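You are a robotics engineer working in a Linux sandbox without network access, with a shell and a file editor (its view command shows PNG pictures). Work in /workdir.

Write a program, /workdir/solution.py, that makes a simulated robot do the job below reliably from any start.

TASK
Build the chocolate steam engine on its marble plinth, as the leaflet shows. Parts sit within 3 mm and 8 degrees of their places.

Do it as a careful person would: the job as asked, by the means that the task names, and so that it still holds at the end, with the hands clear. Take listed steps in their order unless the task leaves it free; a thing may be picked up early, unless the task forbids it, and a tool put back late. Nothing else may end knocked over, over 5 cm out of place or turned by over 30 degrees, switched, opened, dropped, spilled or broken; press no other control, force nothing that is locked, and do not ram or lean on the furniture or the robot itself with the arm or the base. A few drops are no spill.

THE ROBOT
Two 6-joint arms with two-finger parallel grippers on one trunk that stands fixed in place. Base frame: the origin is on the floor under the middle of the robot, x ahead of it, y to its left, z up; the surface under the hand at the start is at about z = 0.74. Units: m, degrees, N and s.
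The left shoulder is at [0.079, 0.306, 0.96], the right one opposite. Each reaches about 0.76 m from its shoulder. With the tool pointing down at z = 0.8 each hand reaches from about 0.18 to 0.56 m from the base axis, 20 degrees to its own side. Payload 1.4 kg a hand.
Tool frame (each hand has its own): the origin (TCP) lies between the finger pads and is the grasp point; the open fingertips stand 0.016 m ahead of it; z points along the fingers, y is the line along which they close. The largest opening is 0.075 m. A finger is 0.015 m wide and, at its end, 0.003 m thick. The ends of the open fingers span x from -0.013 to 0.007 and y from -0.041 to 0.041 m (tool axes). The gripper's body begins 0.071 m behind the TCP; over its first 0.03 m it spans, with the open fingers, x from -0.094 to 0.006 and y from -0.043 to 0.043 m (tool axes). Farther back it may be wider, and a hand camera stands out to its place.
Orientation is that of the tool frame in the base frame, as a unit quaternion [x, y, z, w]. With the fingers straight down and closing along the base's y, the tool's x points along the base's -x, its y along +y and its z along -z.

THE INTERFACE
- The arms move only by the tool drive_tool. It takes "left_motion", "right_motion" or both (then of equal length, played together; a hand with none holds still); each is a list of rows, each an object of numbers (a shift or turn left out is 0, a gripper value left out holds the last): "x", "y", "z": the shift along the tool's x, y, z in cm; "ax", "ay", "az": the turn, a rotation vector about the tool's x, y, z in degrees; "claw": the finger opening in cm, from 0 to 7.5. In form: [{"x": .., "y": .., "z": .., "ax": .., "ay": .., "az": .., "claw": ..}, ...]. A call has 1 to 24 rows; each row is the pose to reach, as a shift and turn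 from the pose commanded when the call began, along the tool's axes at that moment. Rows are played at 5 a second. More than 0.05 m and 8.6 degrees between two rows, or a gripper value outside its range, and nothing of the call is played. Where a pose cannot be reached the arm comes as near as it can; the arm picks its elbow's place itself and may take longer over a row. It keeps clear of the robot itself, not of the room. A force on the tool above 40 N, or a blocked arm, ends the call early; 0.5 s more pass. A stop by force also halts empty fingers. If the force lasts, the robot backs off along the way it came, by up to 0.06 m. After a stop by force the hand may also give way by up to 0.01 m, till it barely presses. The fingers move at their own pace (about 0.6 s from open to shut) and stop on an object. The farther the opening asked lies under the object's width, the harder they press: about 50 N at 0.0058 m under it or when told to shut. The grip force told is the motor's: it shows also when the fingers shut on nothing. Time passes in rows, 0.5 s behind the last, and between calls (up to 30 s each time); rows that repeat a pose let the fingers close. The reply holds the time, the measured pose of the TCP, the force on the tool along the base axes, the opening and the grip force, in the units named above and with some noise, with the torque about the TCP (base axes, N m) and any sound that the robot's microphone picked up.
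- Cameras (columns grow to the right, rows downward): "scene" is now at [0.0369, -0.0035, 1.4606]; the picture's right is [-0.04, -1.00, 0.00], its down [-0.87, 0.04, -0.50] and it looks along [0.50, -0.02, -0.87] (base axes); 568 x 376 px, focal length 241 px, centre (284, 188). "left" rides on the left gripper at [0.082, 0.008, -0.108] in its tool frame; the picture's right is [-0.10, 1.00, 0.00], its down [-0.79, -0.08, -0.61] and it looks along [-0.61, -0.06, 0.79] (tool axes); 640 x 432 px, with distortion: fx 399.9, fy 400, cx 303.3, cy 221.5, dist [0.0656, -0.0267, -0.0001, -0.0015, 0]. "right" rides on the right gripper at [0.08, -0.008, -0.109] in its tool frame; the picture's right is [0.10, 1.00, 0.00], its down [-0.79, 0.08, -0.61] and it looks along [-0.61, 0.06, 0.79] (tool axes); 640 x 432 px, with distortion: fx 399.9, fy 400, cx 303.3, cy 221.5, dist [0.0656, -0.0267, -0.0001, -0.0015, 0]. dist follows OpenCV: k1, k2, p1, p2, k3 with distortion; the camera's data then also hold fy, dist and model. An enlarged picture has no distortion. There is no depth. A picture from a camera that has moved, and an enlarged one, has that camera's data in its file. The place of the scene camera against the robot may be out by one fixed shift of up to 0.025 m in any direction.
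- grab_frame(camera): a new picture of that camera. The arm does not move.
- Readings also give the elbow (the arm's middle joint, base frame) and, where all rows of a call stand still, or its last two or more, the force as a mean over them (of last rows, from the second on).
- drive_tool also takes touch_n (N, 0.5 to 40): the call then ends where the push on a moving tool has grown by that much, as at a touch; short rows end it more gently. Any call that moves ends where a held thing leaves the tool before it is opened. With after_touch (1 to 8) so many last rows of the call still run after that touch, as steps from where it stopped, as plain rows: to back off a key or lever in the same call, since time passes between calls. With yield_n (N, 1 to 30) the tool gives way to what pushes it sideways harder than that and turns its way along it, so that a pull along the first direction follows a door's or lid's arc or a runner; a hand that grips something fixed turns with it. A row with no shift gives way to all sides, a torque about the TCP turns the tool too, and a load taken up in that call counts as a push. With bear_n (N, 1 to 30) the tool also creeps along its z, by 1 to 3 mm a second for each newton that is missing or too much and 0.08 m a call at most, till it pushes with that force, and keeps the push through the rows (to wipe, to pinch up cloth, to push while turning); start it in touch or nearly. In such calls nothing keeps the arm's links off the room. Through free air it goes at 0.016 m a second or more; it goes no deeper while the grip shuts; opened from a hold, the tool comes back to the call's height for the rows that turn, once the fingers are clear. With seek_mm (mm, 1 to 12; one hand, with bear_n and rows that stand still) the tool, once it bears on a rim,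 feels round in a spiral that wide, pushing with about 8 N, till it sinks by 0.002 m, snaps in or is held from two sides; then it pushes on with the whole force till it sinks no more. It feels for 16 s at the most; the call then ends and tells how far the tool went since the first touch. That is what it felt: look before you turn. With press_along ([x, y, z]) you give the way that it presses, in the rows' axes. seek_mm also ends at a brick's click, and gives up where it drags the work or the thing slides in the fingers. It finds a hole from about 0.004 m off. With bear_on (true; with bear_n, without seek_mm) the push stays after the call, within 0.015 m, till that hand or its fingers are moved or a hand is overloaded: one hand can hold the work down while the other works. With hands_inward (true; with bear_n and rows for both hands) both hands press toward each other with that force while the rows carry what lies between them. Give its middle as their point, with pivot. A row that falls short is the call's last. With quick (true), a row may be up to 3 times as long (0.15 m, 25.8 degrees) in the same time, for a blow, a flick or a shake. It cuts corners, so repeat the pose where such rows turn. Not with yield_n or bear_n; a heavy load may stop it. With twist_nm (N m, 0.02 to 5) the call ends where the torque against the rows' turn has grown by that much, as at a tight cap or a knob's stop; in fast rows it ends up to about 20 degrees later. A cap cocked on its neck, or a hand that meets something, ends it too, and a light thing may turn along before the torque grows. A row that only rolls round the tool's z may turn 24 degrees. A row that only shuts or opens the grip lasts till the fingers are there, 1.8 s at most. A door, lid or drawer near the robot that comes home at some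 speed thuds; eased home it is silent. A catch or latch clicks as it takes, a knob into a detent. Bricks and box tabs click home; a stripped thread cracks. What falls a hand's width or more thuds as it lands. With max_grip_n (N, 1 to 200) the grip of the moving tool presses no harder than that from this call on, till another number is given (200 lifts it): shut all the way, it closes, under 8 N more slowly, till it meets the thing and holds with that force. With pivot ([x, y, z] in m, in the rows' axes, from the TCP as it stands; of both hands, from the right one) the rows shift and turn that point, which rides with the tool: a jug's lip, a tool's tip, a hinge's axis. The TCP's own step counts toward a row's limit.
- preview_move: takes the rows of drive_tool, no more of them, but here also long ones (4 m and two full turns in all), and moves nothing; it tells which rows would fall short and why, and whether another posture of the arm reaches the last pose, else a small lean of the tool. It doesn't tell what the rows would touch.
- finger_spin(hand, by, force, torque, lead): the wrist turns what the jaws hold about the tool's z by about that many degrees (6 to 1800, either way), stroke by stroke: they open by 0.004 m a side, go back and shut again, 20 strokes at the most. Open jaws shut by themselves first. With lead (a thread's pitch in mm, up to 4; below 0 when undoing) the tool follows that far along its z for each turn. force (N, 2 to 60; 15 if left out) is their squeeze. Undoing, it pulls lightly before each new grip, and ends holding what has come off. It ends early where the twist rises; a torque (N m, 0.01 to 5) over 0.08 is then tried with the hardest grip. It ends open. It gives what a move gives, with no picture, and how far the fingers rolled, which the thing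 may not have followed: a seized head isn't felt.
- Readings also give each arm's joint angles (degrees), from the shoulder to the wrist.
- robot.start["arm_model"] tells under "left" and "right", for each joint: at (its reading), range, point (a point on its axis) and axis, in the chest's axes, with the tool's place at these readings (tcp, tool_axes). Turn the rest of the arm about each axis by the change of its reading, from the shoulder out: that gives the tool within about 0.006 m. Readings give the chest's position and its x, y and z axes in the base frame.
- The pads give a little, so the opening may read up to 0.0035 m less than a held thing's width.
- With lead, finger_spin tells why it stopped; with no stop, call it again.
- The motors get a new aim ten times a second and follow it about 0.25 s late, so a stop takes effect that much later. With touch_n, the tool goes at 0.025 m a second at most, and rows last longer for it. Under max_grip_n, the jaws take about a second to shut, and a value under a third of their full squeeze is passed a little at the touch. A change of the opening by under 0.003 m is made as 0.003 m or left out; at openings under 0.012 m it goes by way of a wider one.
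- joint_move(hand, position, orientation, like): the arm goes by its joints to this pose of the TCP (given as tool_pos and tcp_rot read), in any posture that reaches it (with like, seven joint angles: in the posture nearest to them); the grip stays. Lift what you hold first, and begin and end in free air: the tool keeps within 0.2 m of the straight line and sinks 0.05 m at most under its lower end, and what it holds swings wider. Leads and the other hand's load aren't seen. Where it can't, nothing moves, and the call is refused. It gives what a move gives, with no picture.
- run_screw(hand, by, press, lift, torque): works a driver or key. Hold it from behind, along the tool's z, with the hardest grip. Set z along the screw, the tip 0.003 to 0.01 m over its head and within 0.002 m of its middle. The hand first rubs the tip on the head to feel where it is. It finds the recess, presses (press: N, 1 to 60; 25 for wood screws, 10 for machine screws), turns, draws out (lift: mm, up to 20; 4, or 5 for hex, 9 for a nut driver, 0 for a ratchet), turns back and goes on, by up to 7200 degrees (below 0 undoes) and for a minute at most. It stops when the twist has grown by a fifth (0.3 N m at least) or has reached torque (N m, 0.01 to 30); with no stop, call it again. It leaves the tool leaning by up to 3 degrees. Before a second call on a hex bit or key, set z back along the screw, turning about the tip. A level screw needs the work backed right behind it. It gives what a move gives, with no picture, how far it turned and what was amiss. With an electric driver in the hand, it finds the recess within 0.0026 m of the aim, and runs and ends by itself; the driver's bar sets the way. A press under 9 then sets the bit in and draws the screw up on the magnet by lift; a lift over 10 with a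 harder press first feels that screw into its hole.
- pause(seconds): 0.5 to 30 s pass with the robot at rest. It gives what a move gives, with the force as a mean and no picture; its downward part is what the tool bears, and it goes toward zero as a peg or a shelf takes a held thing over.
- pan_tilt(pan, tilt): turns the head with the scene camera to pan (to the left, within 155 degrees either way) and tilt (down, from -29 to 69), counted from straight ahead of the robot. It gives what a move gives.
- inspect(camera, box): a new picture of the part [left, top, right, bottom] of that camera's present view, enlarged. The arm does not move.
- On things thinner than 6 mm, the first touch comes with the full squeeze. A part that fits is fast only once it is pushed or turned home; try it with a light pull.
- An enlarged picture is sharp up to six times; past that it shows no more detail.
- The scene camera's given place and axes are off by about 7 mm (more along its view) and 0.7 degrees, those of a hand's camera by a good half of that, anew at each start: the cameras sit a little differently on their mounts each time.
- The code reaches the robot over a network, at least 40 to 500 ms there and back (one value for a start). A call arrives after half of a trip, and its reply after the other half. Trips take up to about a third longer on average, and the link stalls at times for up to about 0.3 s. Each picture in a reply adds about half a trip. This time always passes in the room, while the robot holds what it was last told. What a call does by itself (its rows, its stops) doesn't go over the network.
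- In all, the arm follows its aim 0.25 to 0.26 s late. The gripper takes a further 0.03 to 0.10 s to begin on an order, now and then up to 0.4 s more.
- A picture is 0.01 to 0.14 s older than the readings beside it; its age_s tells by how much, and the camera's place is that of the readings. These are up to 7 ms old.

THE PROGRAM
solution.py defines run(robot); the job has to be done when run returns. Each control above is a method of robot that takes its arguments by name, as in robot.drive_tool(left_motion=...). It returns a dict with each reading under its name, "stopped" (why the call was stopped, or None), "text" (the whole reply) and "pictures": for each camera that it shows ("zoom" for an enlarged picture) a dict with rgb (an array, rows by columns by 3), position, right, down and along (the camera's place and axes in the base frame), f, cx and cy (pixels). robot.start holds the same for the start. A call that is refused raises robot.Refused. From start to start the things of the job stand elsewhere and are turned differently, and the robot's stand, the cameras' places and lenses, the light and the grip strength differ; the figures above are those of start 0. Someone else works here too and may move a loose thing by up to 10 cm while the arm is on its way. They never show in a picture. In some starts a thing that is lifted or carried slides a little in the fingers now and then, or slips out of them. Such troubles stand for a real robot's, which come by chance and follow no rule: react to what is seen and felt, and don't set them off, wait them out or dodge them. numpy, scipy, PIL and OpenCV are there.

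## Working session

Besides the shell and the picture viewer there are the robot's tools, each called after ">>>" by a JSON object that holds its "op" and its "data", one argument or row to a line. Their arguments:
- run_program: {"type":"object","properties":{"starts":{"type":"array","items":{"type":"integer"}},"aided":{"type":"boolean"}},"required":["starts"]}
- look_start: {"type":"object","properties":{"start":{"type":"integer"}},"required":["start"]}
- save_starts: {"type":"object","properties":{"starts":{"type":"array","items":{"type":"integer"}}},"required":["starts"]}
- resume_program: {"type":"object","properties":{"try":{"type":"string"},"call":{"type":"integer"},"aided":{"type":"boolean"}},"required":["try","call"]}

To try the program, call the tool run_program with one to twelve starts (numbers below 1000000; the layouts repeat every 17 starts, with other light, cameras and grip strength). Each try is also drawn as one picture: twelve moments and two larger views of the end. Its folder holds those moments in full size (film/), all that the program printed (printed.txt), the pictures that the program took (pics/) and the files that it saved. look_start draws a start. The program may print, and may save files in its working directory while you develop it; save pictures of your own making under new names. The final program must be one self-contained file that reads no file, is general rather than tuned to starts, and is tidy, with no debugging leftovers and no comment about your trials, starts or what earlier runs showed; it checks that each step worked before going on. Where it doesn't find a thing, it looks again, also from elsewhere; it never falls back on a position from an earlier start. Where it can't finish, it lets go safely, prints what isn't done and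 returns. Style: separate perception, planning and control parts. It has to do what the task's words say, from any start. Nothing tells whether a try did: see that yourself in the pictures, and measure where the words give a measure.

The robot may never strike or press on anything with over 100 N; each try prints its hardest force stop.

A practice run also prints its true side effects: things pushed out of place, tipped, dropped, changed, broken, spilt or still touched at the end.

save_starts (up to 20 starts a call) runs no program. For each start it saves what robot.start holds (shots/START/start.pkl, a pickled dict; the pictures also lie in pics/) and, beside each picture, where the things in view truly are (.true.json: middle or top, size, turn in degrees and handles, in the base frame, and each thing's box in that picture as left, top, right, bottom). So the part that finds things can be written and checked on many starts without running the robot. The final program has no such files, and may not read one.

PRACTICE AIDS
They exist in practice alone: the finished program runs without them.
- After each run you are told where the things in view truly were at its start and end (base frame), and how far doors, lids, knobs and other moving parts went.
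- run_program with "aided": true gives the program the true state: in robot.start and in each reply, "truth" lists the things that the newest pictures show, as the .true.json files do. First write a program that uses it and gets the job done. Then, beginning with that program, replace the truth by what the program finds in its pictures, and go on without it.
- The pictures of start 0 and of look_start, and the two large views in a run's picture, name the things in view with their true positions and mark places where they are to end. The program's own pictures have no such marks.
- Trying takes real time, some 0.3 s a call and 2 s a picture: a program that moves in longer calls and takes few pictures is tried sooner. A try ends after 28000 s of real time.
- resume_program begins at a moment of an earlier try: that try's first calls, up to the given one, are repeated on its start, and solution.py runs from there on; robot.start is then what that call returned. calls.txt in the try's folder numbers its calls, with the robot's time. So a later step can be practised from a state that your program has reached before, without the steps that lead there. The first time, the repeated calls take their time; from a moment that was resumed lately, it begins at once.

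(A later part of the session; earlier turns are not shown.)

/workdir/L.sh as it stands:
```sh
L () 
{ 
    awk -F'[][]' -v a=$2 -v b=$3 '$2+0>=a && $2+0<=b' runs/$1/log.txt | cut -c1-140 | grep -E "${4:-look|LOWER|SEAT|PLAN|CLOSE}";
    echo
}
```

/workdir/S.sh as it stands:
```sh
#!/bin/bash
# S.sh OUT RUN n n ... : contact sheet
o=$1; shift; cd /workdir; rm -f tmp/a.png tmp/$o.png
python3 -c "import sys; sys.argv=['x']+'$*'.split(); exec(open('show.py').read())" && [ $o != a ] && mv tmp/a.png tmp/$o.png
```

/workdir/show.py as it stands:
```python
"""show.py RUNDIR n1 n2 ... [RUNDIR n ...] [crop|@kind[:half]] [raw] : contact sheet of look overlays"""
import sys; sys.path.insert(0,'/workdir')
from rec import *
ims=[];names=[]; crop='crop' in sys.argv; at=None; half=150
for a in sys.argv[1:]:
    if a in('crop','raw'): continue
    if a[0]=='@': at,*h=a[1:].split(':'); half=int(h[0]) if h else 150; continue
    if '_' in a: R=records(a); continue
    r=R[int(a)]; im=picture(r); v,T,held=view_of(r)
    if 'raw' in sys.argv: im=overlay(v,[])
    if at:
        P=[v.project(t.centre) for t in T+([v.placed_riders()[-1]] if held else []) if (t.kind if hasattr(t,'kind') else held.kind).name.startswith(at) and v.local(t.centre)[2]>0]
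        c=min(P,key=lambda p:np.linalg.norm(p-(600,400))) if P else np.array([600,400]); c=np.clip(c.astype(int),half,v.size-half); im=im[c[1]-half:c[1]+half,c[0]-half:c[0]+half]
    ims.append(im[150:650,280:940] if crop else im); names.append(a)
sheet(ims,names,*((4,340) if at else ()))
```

View /workdir/tmp/b.png

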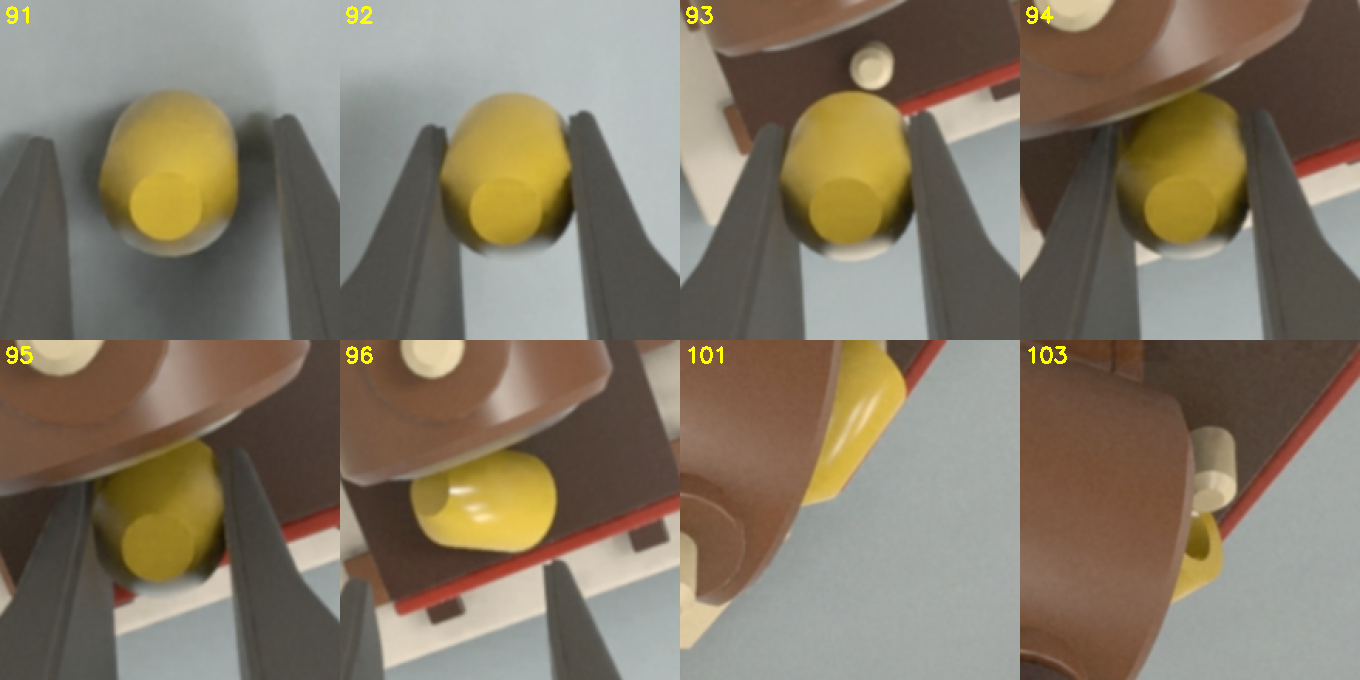

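>>> {"op": "resume_program", "data": {
  "try": "024_start37",
  "call": 691
}}

```text
start 37: the program ran to its end; ended at 1014 s after 0 calls; force stops 0; side effects: loco coal0 broken; picture: runs/025_start37/film.png
truly, at the start (base frame, m): marble track plinth middle [0.401, 0.135, 0.774], turned 7.0 degrees; chocolate wheelset middle [0.489, 0.493, 0.763], turned 154.0 degrees; chocolate wheelset middle [0.485, 0.263, 0.76], turned 144.0 degrees; chocolate wheelset middle [0.684, 0.2, 0.757], turned -56.0 degrees; chocolate footplate middle [0.58, 0.399, 0.755], turned -90.0 degrees; chocolate boiler middle [0.687, 0.098, 0.768], turned 169.0 degrees; chocolate funnel middle [0.353, 0.023, 0.758], turned -106.0 degrees; steam dome middle [0.592, -0.097, 0.757], turned 77.0 degrees; sand dome middle [0.552, -0.016, 0.748], turned -136.0 degrees; chocolate lamp middle [0.554, -0.258, 0.756], turned 29.0 degrees; chocolate cab middle [0.585, 0.085, 0.768], turned -46.0 degrees; cab roof middle [0.52, 0.577, 0.749], turned 123.0 degrees; coal bunker middle [0.492, -0.089, 0.756], turned -171.0 degrees; coal truffle middle [0.508, 0.018, 0.752], turned 10.0 degrees; coal truffle middle [0.555, -0.184, 0.758], turned -164.0 degrees; parts board middle [0.58, 0.395, 0.745], turned -90.0 degrees
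truly, at the end (base frame, m): marble track plinth middle [0.401, 0.135, 0.774], turned 7.0 degrees; chocolate wheelset middle [0.394, 0.133, 0.782], turned -173.0 degrees; chocolate wheelset middle [0.345, 0.127, 0.782], turned -173.0 degrees; chocolate wheelset middle [0.456, 0.141, 0.782], turned -173.0 degrees; chocolate footplate middle [0.397, 0.134, 0.81], turned 8.0 degrees; chocolate boiler middle [0.367, 0.13, 0.838], turned 8.0 degrees; chocolate funnel middle [0.335, 0.126, 0.876], turned -54.0 degrees; chocolate lamp middle [0.309, 0.122, 0.82], turned -68.0 degrees; chocolate cab middle [0.439, 0.14, 0.838], turned 8.0 degrees; cab roof middle [0.52, 0.577, 0.749], turned 123.0 degrees; coal bunker middle [0.478, 0.146, 0.822], turned -173.0 degrees; coal truffle middle [0.508, 0.018, 0.752], turned 12.0 degrees; coal truffle middle [0.555, -0.184, 0.758], turned -164.0 degrees; parts board middle [0.574, -0.225, 0.743], turned -78.0 degrees; parts board middle [0.58, 0.395, 0.745], turned -90.0 degrees; leaflet middle [0.89, 0.149, 0.873], turned -95.0 degrees
0.0304 0.0 [0.7, -0.7, 0.2]
```

```bash
cd /workdir && cat > solution.py <<'E'
def run(robot):
    def show(n,r): print(n,r['t'],r['left_finger_gap'],r['left_grasp_force'],r['left_ft_force'],r['left_tool_pos'])
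    show('start',robot.start)
    show('shut',robot.drive_tool(left_motion=[{'claw':0}]*2,max_grip_n=5))
    for k in range(3): show('pause',robot.pause(seconds=0.5))
E
sed -n 1,43p src/54_finding.py; sed -n 73,160p src/54_finding.py
```

```text
# ======================================================================================
# Perception: finding things that lie on the table
# ======================================================================================

def floor_height(points, things):
    """Height of the table or board under these points."""
    on_board = np.zeros(points.shape[:-1], bool)
    for board in (t for t in things if t.kind is BOARD):
        on_board |= np.all(np.abs(apply(inv(board.pose), points)[..., :2]) < board.shape.high[:2], -1)
    return TABLE_Z + BOARD_HEIGHT * on_board


def is_aloft(thing):
    """Whether a part lies on the engine rather than on the table."""
    return thing.corners[:, 2].min() > TABLE_Z + 12 * MM


def level_spread(T, across, up, tilt, turn):
    """Covariance, in the axes of pose T, from standard deviations along and about the room's axes."""
    return spread_seen_from(pose(T[:3, :3]), spread_of((across, across, up), (tilt, tilt, turn)))


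def resting_spread(thing, across, turn, doubt=0.0, tilt=5 * DEG):
    """A fixture lies flat on the table; a part may lean on a rib or on the edge of a board."""
    if thing.kind.pinches:
        return level_spread(thing.pose, across, 1.5 * MM + doubt, min(tilt, 3 * MM / thing.shape.radius), turn)
    return level_spread(thing.pose, across, 0.2 * MM + doubt, 0.1 * DEG + doubt, turn)


def leaning(T, shape, things):
    """The pose that a part takes when let down from a level pose onto the table and the boards."""
    middle = apply(T, shape.centre)
    points = apply(T, shape.surface_points(3 * MM))
    floor = floor_height(points, things)
    if np.ptp(floor) == 0:
        return shift((floor - points[:, 2]).max() * Z) @ T
    rise, *slopes = linprog([1, 0, 0], -np.column_stack([np.ones(len(points)), (points - middle)[:, :2]]) / MM,
                            (points[:, 2] - floor) / MM, bounds=[(None, None)] + [(-0.3, 0.3)] * 2).x
    return pose(turn_between(Z, [-slopes[0], -slopes[1], 1]), middle + rise * Z) @ shift(-middle) @ T


    def _laid(self, rest, pixel):
        """A thing resting so, with its middle at that pixel."""
        height = apply(rest, self.kind.shape.centre)[2]
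        floor = floor_height(self.view.at_height(pixel, TABLE_Z + height), self.known)
        floor = floor if self.kind.pinches else TABLE_Z
        middle = self.view.at_height(pixel, floor + height)
        return Thing(shift(middle - height * Z) @ rest, self.kind.shape, kind=self.kind)

    def spots(self, most=6):
        """Pixels round which the mix of colours is most like the kind's."""
        areas = Template(self.view, [self.sample], self.stride, 50).areas
        blur = 0.5 * np.sqrt(areas.sum() / np.pi)
        heat = sum(np.minimum(cv2.GaussianBlur(np.maximum(self.gain[..., m], 0), (0, 0), blur), areas[m] / areas.sum())
                   for m in np.flatnonzero(areas))
        spots, least = [], max(0.15, 0.4 * heat.max())
        while len(spots) < most and heat.max() > least:
            row, column = np.unravel_index(heat.argmax(), heat.shape)
            spots.append((np.array([column, row]) + 0.5) * self.stride)
            cv2.circle(heat, (int(column), int(row)), int(3 * blur), 0, -1)
        return spots

    def _slid(self, rest, pixel, share):
        template = Template(self.view, [self._laid(rest, pixel)], self.stride, 20)
        score, offset = template.slide(self.gain, int(share * max(template.material.shape)) + 1)
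        return score, rest, pixel + offset

    def _guesses(self, spot, most):
        """The few distinct poses of rest near that pixel whose colours match best."""
        trials = sorted((self._slid(rest, spot, 0.4) for rest in self.rests), key=lambda t: -t[0])
        trials = sorted((self._slid(rest, pixel, 0.15) for _, rest, pixel in trials[:6 * most]), key=lambda t: -t[0])
        guesses = []
        for score, rest, pixel in trials:
            thing = self._laid(rest, pixel)
            fresh = all(self.kind.misfit(other.pose, thing.pose)[1] > 35 * DEG for other in guesses)
            upright = rest[2, 2] > 0.9 and self.kind.shape.spin_axis is not None
            if fresh and score > 0.5 * trials[0][0] > 0 and (len(guesses) < most or upright):
                guesses.append(thing)
        return guesses

    def _let_down(self, thing):
        """The part, leaning on what is under it, with its middle at the same pixel."""
        if self.kind.pinches:
            pixel = self.view.project(thing.centre)
            thing.pose = leaning(thing.pose, thing.shape, self.known)
            thing.pose = shift(self.view.at_height(pixel, thing.centre[2]) - thing.centre) @ thing.pose
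        return thing

    def _rate(self, thing, doubt, reach):
        """Fit the thing to the picture's edges; gives its merit and the share of its edges that were found."""
        thing.spread = resting_spread(thing, 10 * MM, 15 * DEG, doubt)
        fit = Fit(self.view, self.known + [thing], [thing], [thing], reaches=np.geomspace(reach, 1.5 * MM, 3))
        share, count = fit.support(thing)
        gain = gain_chart(self.view, self.stride, []) if is_aloft(thing) else self.gain
        score = Template(self.view, [thing], self.stride).slide(gain, 0)[0]
        area = score * (self.stride * np.linalg.norm(thing.centre - self.view.eye) / self.view.f) ** 2
        likely = 1 if thing.pose[2, 2] > 0.9 else 0.9 if thing.pose[2, 2] > -0.9 else 0.8
        return (likely * area * credit(fit, thing), share) if count > 12 else (0, 0)

    def candidates(self, spots=None, doubt=0.0, rival=None, most=5):
        """The things, with their merits, that the picture bears out well enough.

        doubt is that of the camera's height; a rival is what is believed to be there, and has the benefit of the doubt.
        """
        reach = max(0.12 * self.kind.shape.radius, 4 * MM)
        things = [self._let_down(thing) for spot in spots or self.spots() for thing in self._guesses(spot, most)]
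        rated = [(*self._rate(thing, doubt, reach), thing) for thing in things]
        if rival:
            twin = rival.at(rival.pose)
            merit, share = self._rate(twin, doubt, 2 * MM)
            rated.append((0.97 * merit, share, twin))
        found = {thing: merit for merit, share, thing in rated if merit > 0 and share > self.kind.enough_support}
        return {thing: merit * (1.1 if rival and alike(thing, rival) else 1) for thing, merit in found.items()}

    def find(self, **options):
        """The thing that the picture bears out best, or None."""
        found = self.candidates(**options)
        return max(found, key=found.get, default=None)


def alike(thing, other):
    """Whether two guesses at a thing's pose are nearly the same."""
    offset, angle = thing.kind.misfit(thing.pose, other.pose)
    return np.linalg.norm(offset) < 0.6 * thing.shape.radius and angle < 25 * DEG
```

>>> {"op": "resume_program", "data": {
  "try": "024_start37",
  "call": 653
}}

```text
start 37: the program ran to its end; ended at 959 s after 4 calls; force stops 0; side effects: loco coal0 broken; loco coal0 is still touched; picture: runs/026_start37/film.png
truly, at the start (base frame, m): marble track plinth middle [0.401, 0.135, 0.774], turned 7.0 degrees; chocolate wheelset middle [0.489, 0.493, 0.763], turned 154.0 degrees; chocolate wheelset middle [0.485, 0.263, 0.76], turned 144.0 degrees; chocolate wheelset middle [0.684, 0.2, 0.757], turned -56.0 degrees; chocolate footplate middle [0.58, 0.399, 0.755], turned -90.0 degrees; chocolate boiler middle [0.687, 0.098, 0.768], turned 169.0 degrees; chocolate funnel middle [0.353, 0.023, 0.758], turned -106.0 degrees; steam dome middle [0.592, -0.097, 0.757], turned 77.0 degrees; sand dome middle [0.552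, -0.016, 0.748], turned -136.0 degrees; chocolate lamp middle [0.554, -0.258, 0.756], turned 29.0 degrees; chocolate cab middle [0.585, 0.085, 0.768], turned -46.0 degrees; cab roof middle [0.52, 0.577, 0.749], turned 123.0 degrees; coal bunker middle [0.492, -0.089, 0.756], turned -171.0 degrees; coal truffle middle [0.508, 0.018, 0.752], turned 10.0 degrees; coal truffle middle [0.555, -0.184, 0.758], turned -164.0 degrees; parts board middle [0.58, 0.395, 0.745], turned -90.0 degrees
truly, at the end (base frame, m): marble track plinth middle [0.401, 0.135, 0.774], turned 7.0 degrees; chocolate wheelset middle [0.394, 0.133, 0.782], turned -173.0 degrees; chocolate wheelset middle [0.345, 0.127, 0.782], turned -173.0 degrees; chocolate wheelset middle [0.456, 0.141, 0.782], turned -173.0 degrees; chocolate footplate middle [0.397, 0.134, 0.81], turned 8.0 degrees; chocolate boiler middle [0.367, 0.13, 0.838], turned 8.0 degrees; chocolate funnel middle [0.335, 0.126, 0.876], turned -54.0 degrees; chocolate lamp middle [0.309, 0.122, 0.82], turned -68.0 degrees; chocolate cab middle [0.439, 0.14, 0.838], turned 8.0 degrees; cab roof middle [0.52, 0.577, 0.749], turned 123.0 degrees; coal bunker middle [0.478, 0.146, 0.822], turned -173.0 degrees; coal truffle middle [0.508, 0.018, 0.752], turned 9.0 degrees; coal truffle middle [0.555, -0.184, 0.758], turned -164.0 degrees; parts board middle [0.574, -0.225, 0.743], turned -78.0 degrees; parts board middle [0.58, 0.395, 0.745], turned -90.0 degrees; leaflet middle [0.89, 0.149, 0.873], turned -95.0 degrees
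start 952.5 0.0299 0.0 [-0.4, 0.1, 0.8] [0.5055, 0.0147, 0.7688]
shut 954.8 0.0147 8.7 [-1.0, 0.5, -0.6] [0.5063, 0.0155, 0.7667]
pause 956.0 0.0154 5.7 [-1.5, 1.4, -0.8] [0.5054, 0.0151, 0.7665]
pause 957.2 0.0154 6.0 [-0.7, 0.3, -0.3] [0.5054, 0.0151, 0.7666]
pause 958.5 0.0154 5.6 [-1.5, 0.2, -0.7] [0.5054, 0.0151, 0.7666]
```

```bash
cd /workdir && cat > solution.py <<'E'
def run(robot):
    def show(n,r): print(n,r['left_finger_gap'],r['left_grasp_force'],end=' | ')
    for f in (1.5,2,2,2.5,2.5,3,3,3):
        show(f'F{f}',robot.drive_tool(left_motion=[{'claw':0}]*2,max_grip_n=f))
        for k in range(2): show('',robot.pause(seconds=0.5))
        robot.drive_tool(left_motion=[{'claw':3}]*4); print()
E
```

```text
(no output)
```

>>> {"op": "resume_program", "data": {
  "try": "024_start37",
  "call": 653
}}

```text
start 37: the program ran to its end; ended at 1001 s after 32 calls; force stops 0; side effects: none; picture: runs/027_start37/film.png
truly, at the start (base frame, m): marble track plinth middle [0.401, 0.135, 0.774], turned 7.0 degrees; chocolate wheelset middle [0.489, 0.493, 0.763], turned 154.0 degrees; chocolate wheelset middle [0.485, 0.263, 0.76], turned 144.0 degrees; chocolate wheelset middle [0.684, 0.2, 0.757], turned -56.0 degrees; chocolate footplate middle [0.58, 0.399, 0.755], turned -90.0 degrees; chocolate boiler middle [0.687, 0.098, 0.768], turned 169.0 degrees; chocolate funnel middle [0.353, 0.023, 0.758], turned -106.0 degrees; steam dome middle [0.592, -0.097, 0.757], turned 77.0 degrees; sand dome middle [0.552, -0.016, 0.748], turned -136.0 degrees; chocolate lamp middle [0.554, -0.258, 0.756], turned 29.0 degrees; chocolate cab middle [0.585, 0.085, 0.768], turned -46.0 degrees; cab roof middle [0.52, 0.577, 0.749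], turned 123.0 degrees; coal bunker middle [0.492, -0.089, 0.756], turned -171.0 degrees; coal truffle middle [0.508, 0.018, 0.752], turned 10.0 degrees; coal truffle middle [0.555, -0.184, 0.758], turned -164.0 degrees; parts board middle [0.58, 0.395, 0.745], turned -90.0 degrees
truly, at the end (base frame, m): marble track plinth middle [0.401, 0.135, 0.774], turned 7.0 degrees; chocolate footplate middle [0.397, 0.134, 0.81], turned 8.0 degrees; chocolate boiler middle [0.367, 0.13, 0.838], turned 8.0 degrees; chocolate lamp middle [0.309, 0.122, 0.82], turned -68.0 degrees; cab roof middle [0.52, 0.577, 0.749], turned 123.0 degrees; coal truffle middle [0.51, 0.017, 0.752], turned 1.0 degrees; coal truffle middle [0.555, -0.184, 0.758], turned -164.0 degrees; parts board middle [0.574, -0.225, 0.743], turned -78.0 degrees; parts board middle [0.58, 0.395, 0.745], turned -90.0 degrees; leaflet middle [0.89, 0.149, 0.873], turned -95.0 degrees
F1.5 0.0185 2.5 |  0.0185 2.2 |  0.0185 2.8 | 
F2 0.0176 5.5 |  0.0176 6.3 |  0.0176 6.1 | 
F2 0.0178 5.7 |  0.0178 5.0 |  0.0178 5.5 | 
F2.5 0.0176 4.8 |  0.0176 4.5 |  0.0176 4.8 | 
F2.5 0.0176 4.4 |  0.0176 5.3 |  0.0176 4.8 | 
F3 0.0176 5.4 |  0.0176 5.0 |  0.0176 4.5 | 
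F3 0.0176 5.3 |  0.0176 5.6 |  0.0176 5.1 | 
F3 0.0176 4.3 |  0.0176 5.1 |  0.0176 5.3 |
```

```bash
cd /workdir && ls runs/024_start7 | grep -v -E "^look|^state" | tr '\n' ' '; ls runs/024_start7/film | tr '\n' ' '; echo; for d in runs/021* runs/024*; do awk '/PLAN truffle in hand/{p=$0} /LOWERED True/{l=$0} /SEATED.*truffle/{sub(/.*seat/,"",p); sub(/.*True/,"",l); sub(/.*SEATED/,""); print p,"|",l,"|",$0}' $d/log.txt | uniq -w 30; done; . ./L.sh; L 024_start7 975 1015 "verdict|LOWER|SEAT"
```

```text
calls.txt film film.png log.txt pics printed.txt solution.py 00_0s.png 01_63s.png 02_170s.png 03_268s.png 04_419s.png 05_645s.png 06_982s.png 07_1210s.png 08_1489s.png 09_1838s.png 10_2111s.png 11_2416s.png 
11 (440,134,854) 1v yaw-152 0s |  [0.6 0.9 0.1] 0.3 |  True truffle [-0.4 0.6 -0.] 0.1
12 (440,108,854) 1v yaw133 0s |  [0.9 -0.1 -0.3] 0.2 |  True truffle [0.2 0.2 0.] 0.4
12 (528,-115,853) 1v yaw102 0s |  [-0.8 0.1 1.8] 1.2 |  True truffle [-1. 0.9 -0.] 0.2
11 (539,-120,853) 69v yaw-170 0s |  [-0.7 -0.2 -1.2] 0.3 |  True truffle [1.9 1. 0.1] 0.3
11 (466,108,852) 16v yaw-89 0s |  [0. 0.3 -0.2] 0.2 |  True truffle [0.1 1. -0.] 0.1
12 (447,83,852) 44v yaw-163 0s |  [0.6 0.5 -1.5] 0.1 |  True truffle [0.9 0.7 -0.1] 0.1
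11 (567,67,854) 43v yaw105 0s |  [1.2 2.1 1.3] 3.0 |  False truffle [-1.6 -0.6 -2.] 2.1
12 (474,-52,853) 1v yaw101 0s |  [0.5 0. 0.] 0.6 |  True truffle [-0.7 -0.1 -0.] 0.1
11 (500,-59,855) 15v yaw101 0s |  [-0.4 0. 0.5] 1.9 |  True truffle [0.1 -1.1 -0.] 0.2
12 (498,59,853) 15v yaw44 0s |  [0.1 -1.1 0.1] 0.8 |  True truffle [-0.5 -0.4 -0.] 0.1
11 (515,57,854) 28v yaw-166 0s |  [0.8 0.2 0.] 0.1 |  True truffle [0.8 -0.2 -0.] 0.1
12 (465,182,849) 65v yaw-177 1s |  [-0.3 -0.5 0.7] 0.6 |  True truffle [-1.6 -0.5 0.1] 0.1
11 (503,183,853) 1v yaw-134 0s |  [0.4 0. -1.5] 0.4 |  True truffle [-0.3 0.4 0.] 0.5
11 (485,124,856) 14v yaw-173 0s |  [1.1 1. -1.2] 0.8 |  True truffle [-1.6 1.2 -0.3] 0.6
12 (485,149,855) 0v yaw-128 0s |  [-1.7 -0.4 -2.6] 0.3 |  True truffle [-2.3 0.4 -0.] 0.3
12 (493,-116,853) 1v yaw105 0s |  [-0.4 0.1 0.4] 1.0 |  True truffle [-0.3 0.4 0.] 0.2
11 (516,-123,858) 27v yaw-120 0s |  [-0.4 0.6 0.4] 0.4 |  True truffle [-1.3 0.3 0.1] 0.1
11 (570,68,854) 30v yaw-91 0s |  [-0.1 -0.1 0.6] 0.1 |  True truffle [-0.3 -0.3 0.] 0.0
12 (570,38,858) 28v yaw178 0s |  [0.4 -0.1 1.5] 0.3 |  False truffle [-2.6 1.9 -0.1] 0.3
11 (448,211,854) 0v yaw147 0s |  [0.3 -0. -1.1] 0.3 |  True truffle [0.2 -0. -0.] 0.1
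12 (452,237,855) 13v yaw-124 0s |  [0.2 0.3 1.] 0.2 |  True truffle [-1.9 -1. -0.] 0.2
[ 983] LOWERED False [1.7 3. 0.8] 0.1
[ 994] LOWERED True [0.4 -0.1 1.5] 0.3
[1000] verdict truffle None (0.24, 14) False False
[1004] verdict truffle False (0.3, 66) False False
[1012] verdict truffle False (0.3, 69) False False
[1012] SEATED False truffle [-2.6 1.9 -0.1] 0.3
```

```bash
cd /workdir && . ./L.sh; L 024_start4 80 240 "look|PLAN|TROUB|ENGINE|engine e|SEAT" | cut -c1-120;  L 024_start4 615 660 "." | cut -c1-130
```

```text
[  84] look11 d=1.0mm 0.1deg sup 0.88  
[  89] look12 d=1.5mm 0.3deg sup 0.90  
[  94] look13 d=1.5mm 0.4deg sup 0.84  
[  99] look14 d=2.2mm 0.3deg sup 0.82  
[ 104] look15 d=2.4mm 0.1deg sup 0.82  
[ 108] look16 d=1.0mm 0.4deg sup 0.84  
[ 108] PLAN wheelset (541,127,756) 1^ yaw28 -> r cost 4.6/1 w51 seat0 (598,19,784) 45v yaw-115 from (538,125,757) 45v ya
[ 113] look17 d=3.2mm 0.4deg sup 0.75  
[ 117] look18 d=0.4mm 0.1deg sup 0.75 boar:0.53/155 
[ 123] look19 d=0.8mm 0.1deg sup 0.66 plin:0.55/142 boar:0.35/94 roof:0.41/69 
[ 132] look20 d=0.6mm 0.1deg sup 0.75 boar:0.52/119 held 0.86/427 [1. 0. -0.2 0.5 -0. 0.5]
[ 132] PLAN wheelset in hand -> r cost 3.5/0 w51 seat0 (599,20,784) 45v yaw-114 0s
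[ 136] look21 d=4.1mm 0.2deg sup 0.68 plin:0.26/241 held 0.84/412 [0.1 -0. -0.2 0. -0. 0.1]
[ 136] TROUBLE the engine is not where it was
[ 147] ENGINE moved 0.0
[ 147] PLAN wheelset in hand -> r cost 6.6/0 w51 seat0 (599,21,784) 45v yaw-114 1s
[ 152] look23 d=1.2mm 0.2deg sup 0.70 plin:0.28/215 held 0.86/440 [1.6 -0. 1.4 0. 0. -0.1]
[ 152] TROUBLE the engine is not where it was
[ 164] ENGINE moved 0.0
[ 164] PLAN wheelset in hand -> r cost 8.1/0 w51 table (291,-500,761) 1v yaw-180 3s
[ 168] look25 d=0.0mm 0.0deg sup 0.00 NO FIT held 0.91/450 [1.4 0. 2.5 -0.1 -0. 0.]
[ 172] look26 d=0.2mm 0.2deg sup 0.00 NO FIT held 0.91/449 [0. 0. -0.1 0. -0. -0.]
[ 176] look27 d=0.0mm 0.0deg sup 0.00 NO FIT held 0.88/449 [-0. 0. 0. -0.1 0. -0.]
[ 183] look28 d=1.6mm 0.2deg sup 0.52  
[ 183] PLAN wheelset (292,-501,757) 45^ yaw2 -> r cost 4.1/0 w51 seat0 (596,15,792) 45v yaw-115 from (293,-501,770) 1v y
[ 187] look29 d=0.2mm 0.1deg sup 0.58  
[ 191] look30 d=0.2mm 0.1deg sup 0.88  
[ 196] look31 d=0.3mm 0.1deg sup 0.87  
[ 203] look32 d=0.1mm 0.0deg sup 0.00 NO FIT held 0.95/412 [1.6 0.1 0.5 1.2 -0. 0.1]
[ 203] PLAN wheelset in hand -> r cost 3.4/0 w51 seat0 (596,15,793) 45v yaw-114 0s
[ 208] look33 d=1.8mm 0.2deg sup 0.72 plin:0.28/213 held 0.85/311 [0.1 -0. -0. 0. 0. 0.]
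[ 208] TROUBLE the engine is not where it was
[ 220] ENGINE moved 0.0
[ 220] PLAN wheelset in hand -> r cost 6.4/0 w51 seat0 (596,15,793) 45v yaw-114 1s
[ 226] look35 d=0.8mm 0.1deg sup 0.74 plin:0.40/226 held 0.87/388 [1.7 -0.1 1.2 -0.7 -0. 0.4]
[ 231] look36 d=2.1mm 0.1deg sup 0.69 boar:0.14/152 held 0.87/348 [-0. 0.1 -0.1 0.1 0. -0.1]
[ 236] look37 d=2.5mm 0.6deg sup 0.62 plin:0.28/212 held 0.80/258 [-0.2 -0. -0.1 -0.8 -0. 0.]
[ 236] TROUBLE the engine is not where it was

[ 617] look105 d=1.0mm 0.2deg sup 0.86  
[ 617] identified cab [0.1 -1.8 -0.3] 0.8 views 1
[ 618] line miss [-1.3 -0.7 -3.3] 0.2 F=[1. 0. -0.]
[ 620] settle True n=2 to [0.4 -0.2 -0.1] 0.2
[ 623] look106 d=0.5mm 0.1deg sup 0.91  
[ 624] line miss [0.1 -0.6 0.7] 0.1 F=[-0. -1. 0.]
[ 627] look107 d=0.3mm 0.3deg sup 0.89  
[ 630] CLOSE gap 41.6 F 13.1 moved [-0.5 0.2 -1.4]
[ 631] line miss [0.2 0.2 1.4] 0.3 F=[1. 0. -1.]
[ 634] look108 d=0.2mm 0.1deg sup 0.88  held 0.89/165 [-0.2 0.1 0.1 -0.1 -0.2 0.1]
[ 634] PLAN cab in hand -> r cost 7.6/0 w43 table (288,-155,765) 0v yaw120 1s
[ 635] travel r q=[23 16 131 34 -1 83] miss [2. -0.7 0.2] 0.0
[ 638] look109 d=1.4mm 0.2deg sup 0.90  held 0.41/223 [0. -0. 0. 0. 0. 0.]
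[ 639] STOP stopped in row 6 (right hand): the force on the tool changed by as much as was asked; the commanded pose now lies on t
[ 639] TROUBLE the right arm was stopped: stopped in row 6 (right hand): the force on the tool changed by as much as was asked; th
[ 640] line miss [-2.8 -1. -1.] 0.7 F=[-0. -0. 0.]
[ 640] PLAN cab in hand -> r cost 7.6/0 w43 table (288,-155,765) 0v yaw120 1s
[ 641] travel r q=[24 17 131 34 -1 83] miss [1.3 1.4 0.8] 0.3
[ 644] look110 d=0.5mm 0.1deg sup 0.90  held 0.42/223 [0. -0. 0. 0. 0. 0.]
[ 645] STOP stopped in row 6 (right hand): the force on the tool changed by as much as was asked; the commanded pose now lies on t
[ 645] TROUBLE the right arm was stopped: stopped in row 6 (right hand): the force on the tool changed by as much as was asked; th
[ 646] line miss [-1.5 -0.2 0.2] 0.1 F=[-1. 0. -0.]
[ 646] PLAN cab in hand -> r cost 7.6/0 w43 table (288,-155,765) 0v yaw120 1s
[ 647] travel r q=[24 17 131 34 -1 83] miss [0.7 0.8 1.2] 0.2
[ 650] look111 d=0.7mm 0.1deg sup 0.91  held 0.56/226 [-3.5 -0.7 1.2 3.7 8.9 3.6]
[ 652] line miss [-1.8 -0.5 -9.8] 0.4 F=[0. -2. 8.]
[ 655] look112 d=0.8mm 0.1deg sup 0.90  held 0.49/204 [0. 0. 0. 0. 0. 0.]
[ 656] STOP stopped in row 7 (right hand): the force on the tool changed by as much as was asked; the commanded pose now lies on t
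[ 656] TROUBLE the right arm was stopped: stopped in row 7 (right hand): the force on the tool changed by as much as was asked; th
[ 657] line miss [-0. -0. 2.2] 0.3 F=[-1. -2. -1.]
[ 657] PLAN cab in hand -> r cost 7.7/0 w43 table (293,-163,766) 10v yaw-57 1s
[ 659] travel r q=[34 17 128 40 8 -90] miss [0.3 -0.1 0.8] 0.4
```

```bash
cd /workdir && . ./L.sh; L 024_start4 659 793 "look|PLAN|TROUB|SEAT|LOWER|NARROW|line|ident" | cut -c1-110 | tail -32; ./S.sh b 024_start4 21 33 108 109 112 113
```

```text
[ 725] line miss [-0.7 1.2 -3.] 0.2 F=[1. -0. -0.]
[ 726] line miss [-1.4 0.6 -1.9] 0.2 F=[1. 0. -1.]
[ 732] look124 d=0.5mm 0.1deg sup 0.92  held 0.97/159 [0. -0. 0. 0. 0. -0.]
[ 733] line miss [-0.7 0.3 -0.2] 0.3 F=[-2. 1. -1.]
[ 736] look125 d=0.4mm 0.1deg sup 0.91  held 0.92/159 [0. 0. 0. 0.1 -0.3 0.1]
[ 736] LOWERED True [-0.1 -1. 0.] 0.5
[ 739] line miss [-0.6 0. 0.4] 0.2 F=[-0. -0. 0.]
[ 742] look126 d=0.6mm 0.1deg sup 0.92  
[ 742] SEATED True cab [0.1 -0.3 0.1] 0.5
[ 742] PLAN lamp (424,-211,740) 1^ yaw-0 -> r cost 5.9/1 w16 seat7 (579,-17,830) 45v yaw-130 from (417,-214,76
[ 747] look127 d=2.9mm 0.1deg sup 0.81 roof:0.22/41 
[ 747] identified lamp [-1. 0.8 0.5] 1.2 views 1
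[ 748] line miss [0.4 -0.7 1.5] 0.5 F=[-1. 1. 1.]
[ 751] look128 d=0.8mm 0.2deg sup 0.79 roof:0.20/41 
[ 752] line miss [-2.7 -0.5 -1.9] 0.2 F=[0. -0. 1.]
[ 757] look129 d=0.5mm 0.1deg sup 0.79  
[ 761] line miss [-1.8 0.5 -2.] 0.4 F=[-0. -0. -1.]
[ 764] look130 d=1.3mm 0.2deg sup 0.81 roof:0.32/42 held 0.99/99 [-0.4 0.2 0.3 0.1 1.7 -0.]
[ 764] PLAN lamp in hand -> r cost 4.5/0 w16 seat7 (583,-15,832) 47v yaw-115 0s
[ 768] look131 d=0.6mm 0.5deg sup 0.76  held 0.96/100 [-0.1 0.1 0.1 0.5 0.5 -0.5]
[ 770] line miss [-1.8 -1.2 -14.4] 1.0 F=[-2. -1. 4.]
[ 770] TROUBLE something is in the way of the lamp
[ 775] look132 d=2.5mm 0.3deg sup 0.79 roof:0.27/42 held 0.98/100 [-0.1 -0.1 -0.1 -0.5 -0.2 0.5]
[ 777] line miss [0. 0.2 5.8] 0.4 F=[0. 0. 0.]
[ 780] look133 d=1.2mm 0.2deg sup 0.80 roof:0.26/43 held 0.97/99 [0. -0.1 -0. -0.2 0. 0.2]
[ 781] line miss [0.4 0. 4.] 0.4 F=[0. -0. 0.]
[ 784] look134 d=0.6mm 0.1deg sup 0.81  held 0.95/99 [0. 0. -0. 0.3 -0.3 -0.4]
[ 785] line miss [-3.7 -0.6 -0.9] 0.6 F=[-1. 0. 1.]
[ 788] line miss [-0.5 0.5 2.7] 0.2 F=[0. 0. -2.]
[ 791] look135 d=1.1mm 0.2deg sup 0.80 roof:0.32/41 
[ 791] identified lamp [6.1 2.8 -0.2] 0.8 views 1
```

View /workdir/tmp/b.png

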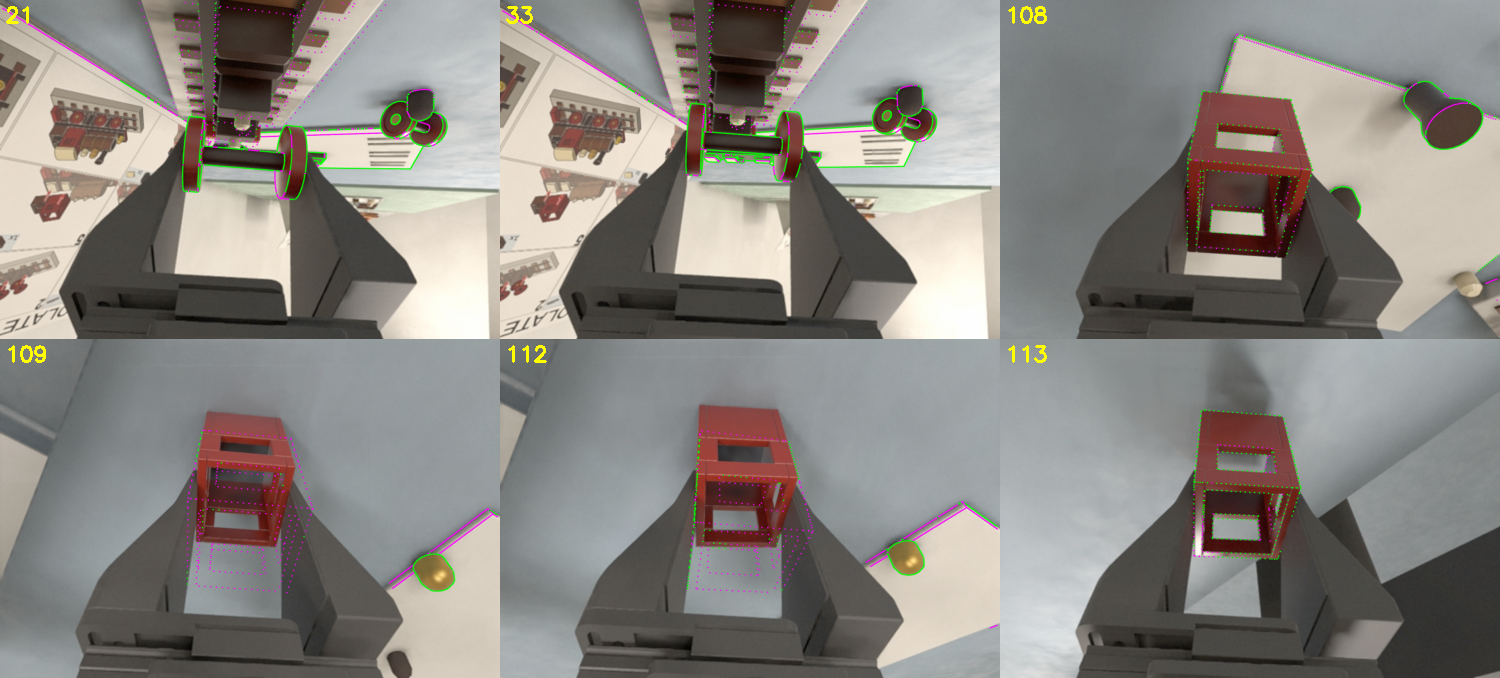

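```bash
cd /workdir && . ./L.sh; L 024_start4 764 777 "." | cut -c1-130; ./S.sh b 024_start4 131 132; cat rec.py; sed -n '/^class Fit/,$p' src/52_fitting.py; grep -n "def colour_shift" -A16 src/*.py | cut -d- -f3-
```

```text
[ 764] look130 d=1.3mm 0.2deg sup 0.81 roof:0.32/42 held 0.99/99 [-0.4 0.2 0.3 0.1 1.7 -0.]
[ 764] PLAN lamp in hand -> r cost 4.5/0 w16 seat7 (583,-15,832) 47v yaw-115 0s
[ 765] travel r q=[23 53 54 36 28 -32] miss [2.3 -0.1 -2.5] 0.1
[ 768] look131 d=0.6mm 0.5deg sup 0.76  held 0.96/100 [-0.1 0.1 0.1 0.5 0.5 -0.5]
[ 770] line miss [-1.8 -1.2 -14.4] 1.0 F=[-2. -1. 4.]
[ 770] TROUBLE something is in the way of the lamp
[ 772] travel r q=[8 19 145 -29 16 -14] miss [-0.2 0.3 4.2] 0.5
[ 775] look132 d=2.5mm 0.3deg sup 0.79 roof:0.27/42 held 0.98/100 [-0.1 -0.1 -0.1 -0.5 -0.2 0.5]
[ 777] line miss [0. 0.2 5.8] 0.4 F=[0. 0. 0.]

"""Recorded looks of a run, as views again."""
import sys; sys.path.insert(0,'/workdir')
from lib import *
import pickle,glob,time
np.set_printoptions(precision=2,suppress=True,linewidth=200)
U=np.r_[[1e3]*3,[1/DEG]*3]
KINDS={k.name:k for k in FIXTURES+PARTS}
def records(d):
    f=open(f'/workdir/runs/{d}/looks.pkl','rb'); R={}
    while True:
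        try: r=pickle.load(f); r['dir']=d; R[r['n']]=r
        except (EOFError,pickle.UnpicklingError): return R
def things_of(L): return [Thing(T,KINDS[n].shape,sp,KINDS[n],None if s is None else SEATS[s]) for n,T,s,sp in L]
def held_of(h): return h and Thing(h[1],KINDS[h[0]].shape,kind=KINDS[h[0]])
def view_of(r,before=False):
    rgb=cv2.imread(f"/workdir/runs/{r['dir']}/look{r['n']:03d}.jpg")[...,::-1].astype(np.float32); riders=[]; held=None
    if 'mount' in r:
        riders=[Body(inv(r['mount']),s) for s in finger_shapes(r['gap'])]; held=held_of(r['held0' if before else 'held'])
        if held: riders.append(Body(inv(r['mount'])@held.pose,held.shape))
    v=View(rgb,r['f'],r['centre'],Body(r['prior'][0] if before else r['camera'],None,r['prior'][1]),r['tint'],riders)
    return v,things_of(r['before' if before and 'before' in r else 'things']),held
def overlay(view,edges):
    im=(255*(np.clip(view.smooth,0,255)/255.)**.7).astype(np.uint8)
    for e in edges:
        if not len(e.points): continue
        loc,miss,w=e.match(.5*MM)
        for u,k in zip(view.pixels(loc),w): cv2.circle(im,tuple(int(round(c*8)) for c in u),11,(0,255,0) if k>.2 else (255,0,255),-1,cv2.LINE_AA,3)
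    return im[...,::-1].copy()
def picture(r):
    v,T,held=view_of(r); shown=[t for t in T if v.may_show(t)]; E=[Edges(v,t,shown,2*MM) for t in shown]
    if held:
        b=v.placed_riders()[-1]; v.riders=v.riders[:-1]; E.append(Edges(v,b,shown+[b],2*MM))
    return overlay(v,E)
def sheet(ims,names,cols=None,w=None):
    cols=cols or (1 if len(ims)==1 else 2 if len(ims)<=4 else 3); w=w or (1100 if cols==1 else 680 if cols==2 else 500); out=[]
    for im,n in zip(ims,names):
        im=cv2.resize(im,(w,int(w*ims[0].shape[0]/ims[0].shape[1])),interpolation=cv2.INTER_AREA); cv2.putText(im,str(n),(5,22),0,.7,(0,255,255),2); out.append(im)
    while len(out)%cols: out.append(0*out[0])
    cv2.imwrite('/workdir/tmp/a.png',np.vstack([np.hstack(out[i:i+cols]) for i in range(0,len(out),cols)]))
class Fit:
    """Moves the free bodies or camera, against their priors, till the measured bodies' edges lie on the view's.

    The priors are the poses and spreads that the free bodies have; guesses may give other poses to begin from.
    """

    def __init__(self, view, bodies, measured, free, guesses=(), reaches=(6 * MM, 2.5 * MM, 1.2 * MM)):
        self.priors = {b: (b.pose, np.linalg.inv(b.spread) + spin_lock(b.shape)) for b in free}
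        self.slots = {b: slice(6 * i, 6 * i + 6) for i, b in enumerate(free)}
        self.swells = np.zeros((len(measured), 3))
        self.firmness = np.ravel([(body.shape.high - body.shape.centre) / SIZE_DOUBT for body in measured]) ** 2
        for body, guess in guesses:
            body.pose = guess
        for reach in reaches:
            self.edges = {b: Edges(view, b, bodies, reach, swell) for b, swell in zip(measured, self.swells)}
            for width in np.geomspace(reach / 2, reach / 4, 4):
                self._step(width)

    def _step(self, width):
        poses = 6 * len(self.slots)
        H = np.diag(np.r_[np.zeros(poses), self.firmness])
        g = np.r_[np.zeros(poses), self.firmness * self.swells.ravel()]
        for body, (mean, information) in self.priors.items():
            H[self.slots[body], self.slots[body]] = information
            g[self.slots[body]] = information @ pose_step(inv(mean) @ body.pose)
        for k, edges in enumerate(self.edges.values()):
            if len(edges.points):
                miss, *blocks = edges.linearise(width)
                J = np.zeros((len(miss), len(g)))
                swell = slice(poses + 3 * k, poses + 3 * k + 3)
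                for slot, columns in zip((self.slots.get(edges.view.camera), self.slots.get(edges.body), swell), blocks):
                    if slot:
                        J[:, slot] = columns
                H, g = H + J.T @ J, g + J.T @ miss[:, 0]
        self.covariance = np.linalg.inv(H)
        steps = -self.covariance @ g
        for body, slot in self.slots.items():
            body.pose = body.pose @ step_pose(steps[slot])
        self.swells += steps[poses:].reshape(-1, 3)
        for edges, swell in zip(self.edges.values(), self.swells):
            edges.swell = swell

    def strain(self):
        """How far the poses and sizes have had to leave their priors, as a sum of squared standard deviations."""
        steps = [(pose_step(inv(mean) @ body.pose), information) for body, (mean, information) in self.priors.items()]
        return sum(step @ information @ step for step, information in steps) + self.firmness @ self.swells.ravel() ** 2

    def spread(self, body):
        return self.covariance[self.slots[body], self.slots[body]]

    def support(self, body):
        return self.edges[body].support()

    def overall_support(self, bodies):
        """The share of these bodies' edges that the picture confirms, and their number."""
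        shares, counts = np.transpose([(0, 0)] + [self.support(body) for body in bodies if body in self.edges])
        return shares @ counts / (counts.sum() + 10), counts.sum()

    def undo(self, bodies):
        for body in bodies:
            body.pose = self.priors[body][0]


def colour_shift(view, bodies, distance, window):
    """The shift across the line of sight, up to window at that distance, that best lays the bodies on their colours."""
    per_metre = view.f / distance
    stride = int(2 ** np.clip(np.round(np.log2(1.2 * MM * per_metre)), 1, 3))
    cells = int(window * per_metre / stride) + 1
    pixels = Template(view, bodies, stride, cells).slide(gain_chart(view, stride, []), cells)[1]
    return shift(view.camera.pose[:3, :2] @ pixels / per_metre)
src/52_fitting.py:176:def colour_shift(view, bodies, distance, window):
    """The shift across the line of sight, up to window at that distance, that best lays the bodies on their colours."""
    per_metre = view.f / distance
    stride = int(2 ** np.clip(np.round(np.log2(1.2 * MM * per_metre)), 1, 3))
    cells = int(window * per_metre / stride) + 1
    pixels = Template(view, bodies, stride, cells).slide(gain_chart(view, stride, []), cells)[1]
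    return shift(view.camera.pose[:3, :2] @ pixels / per_metre)
```

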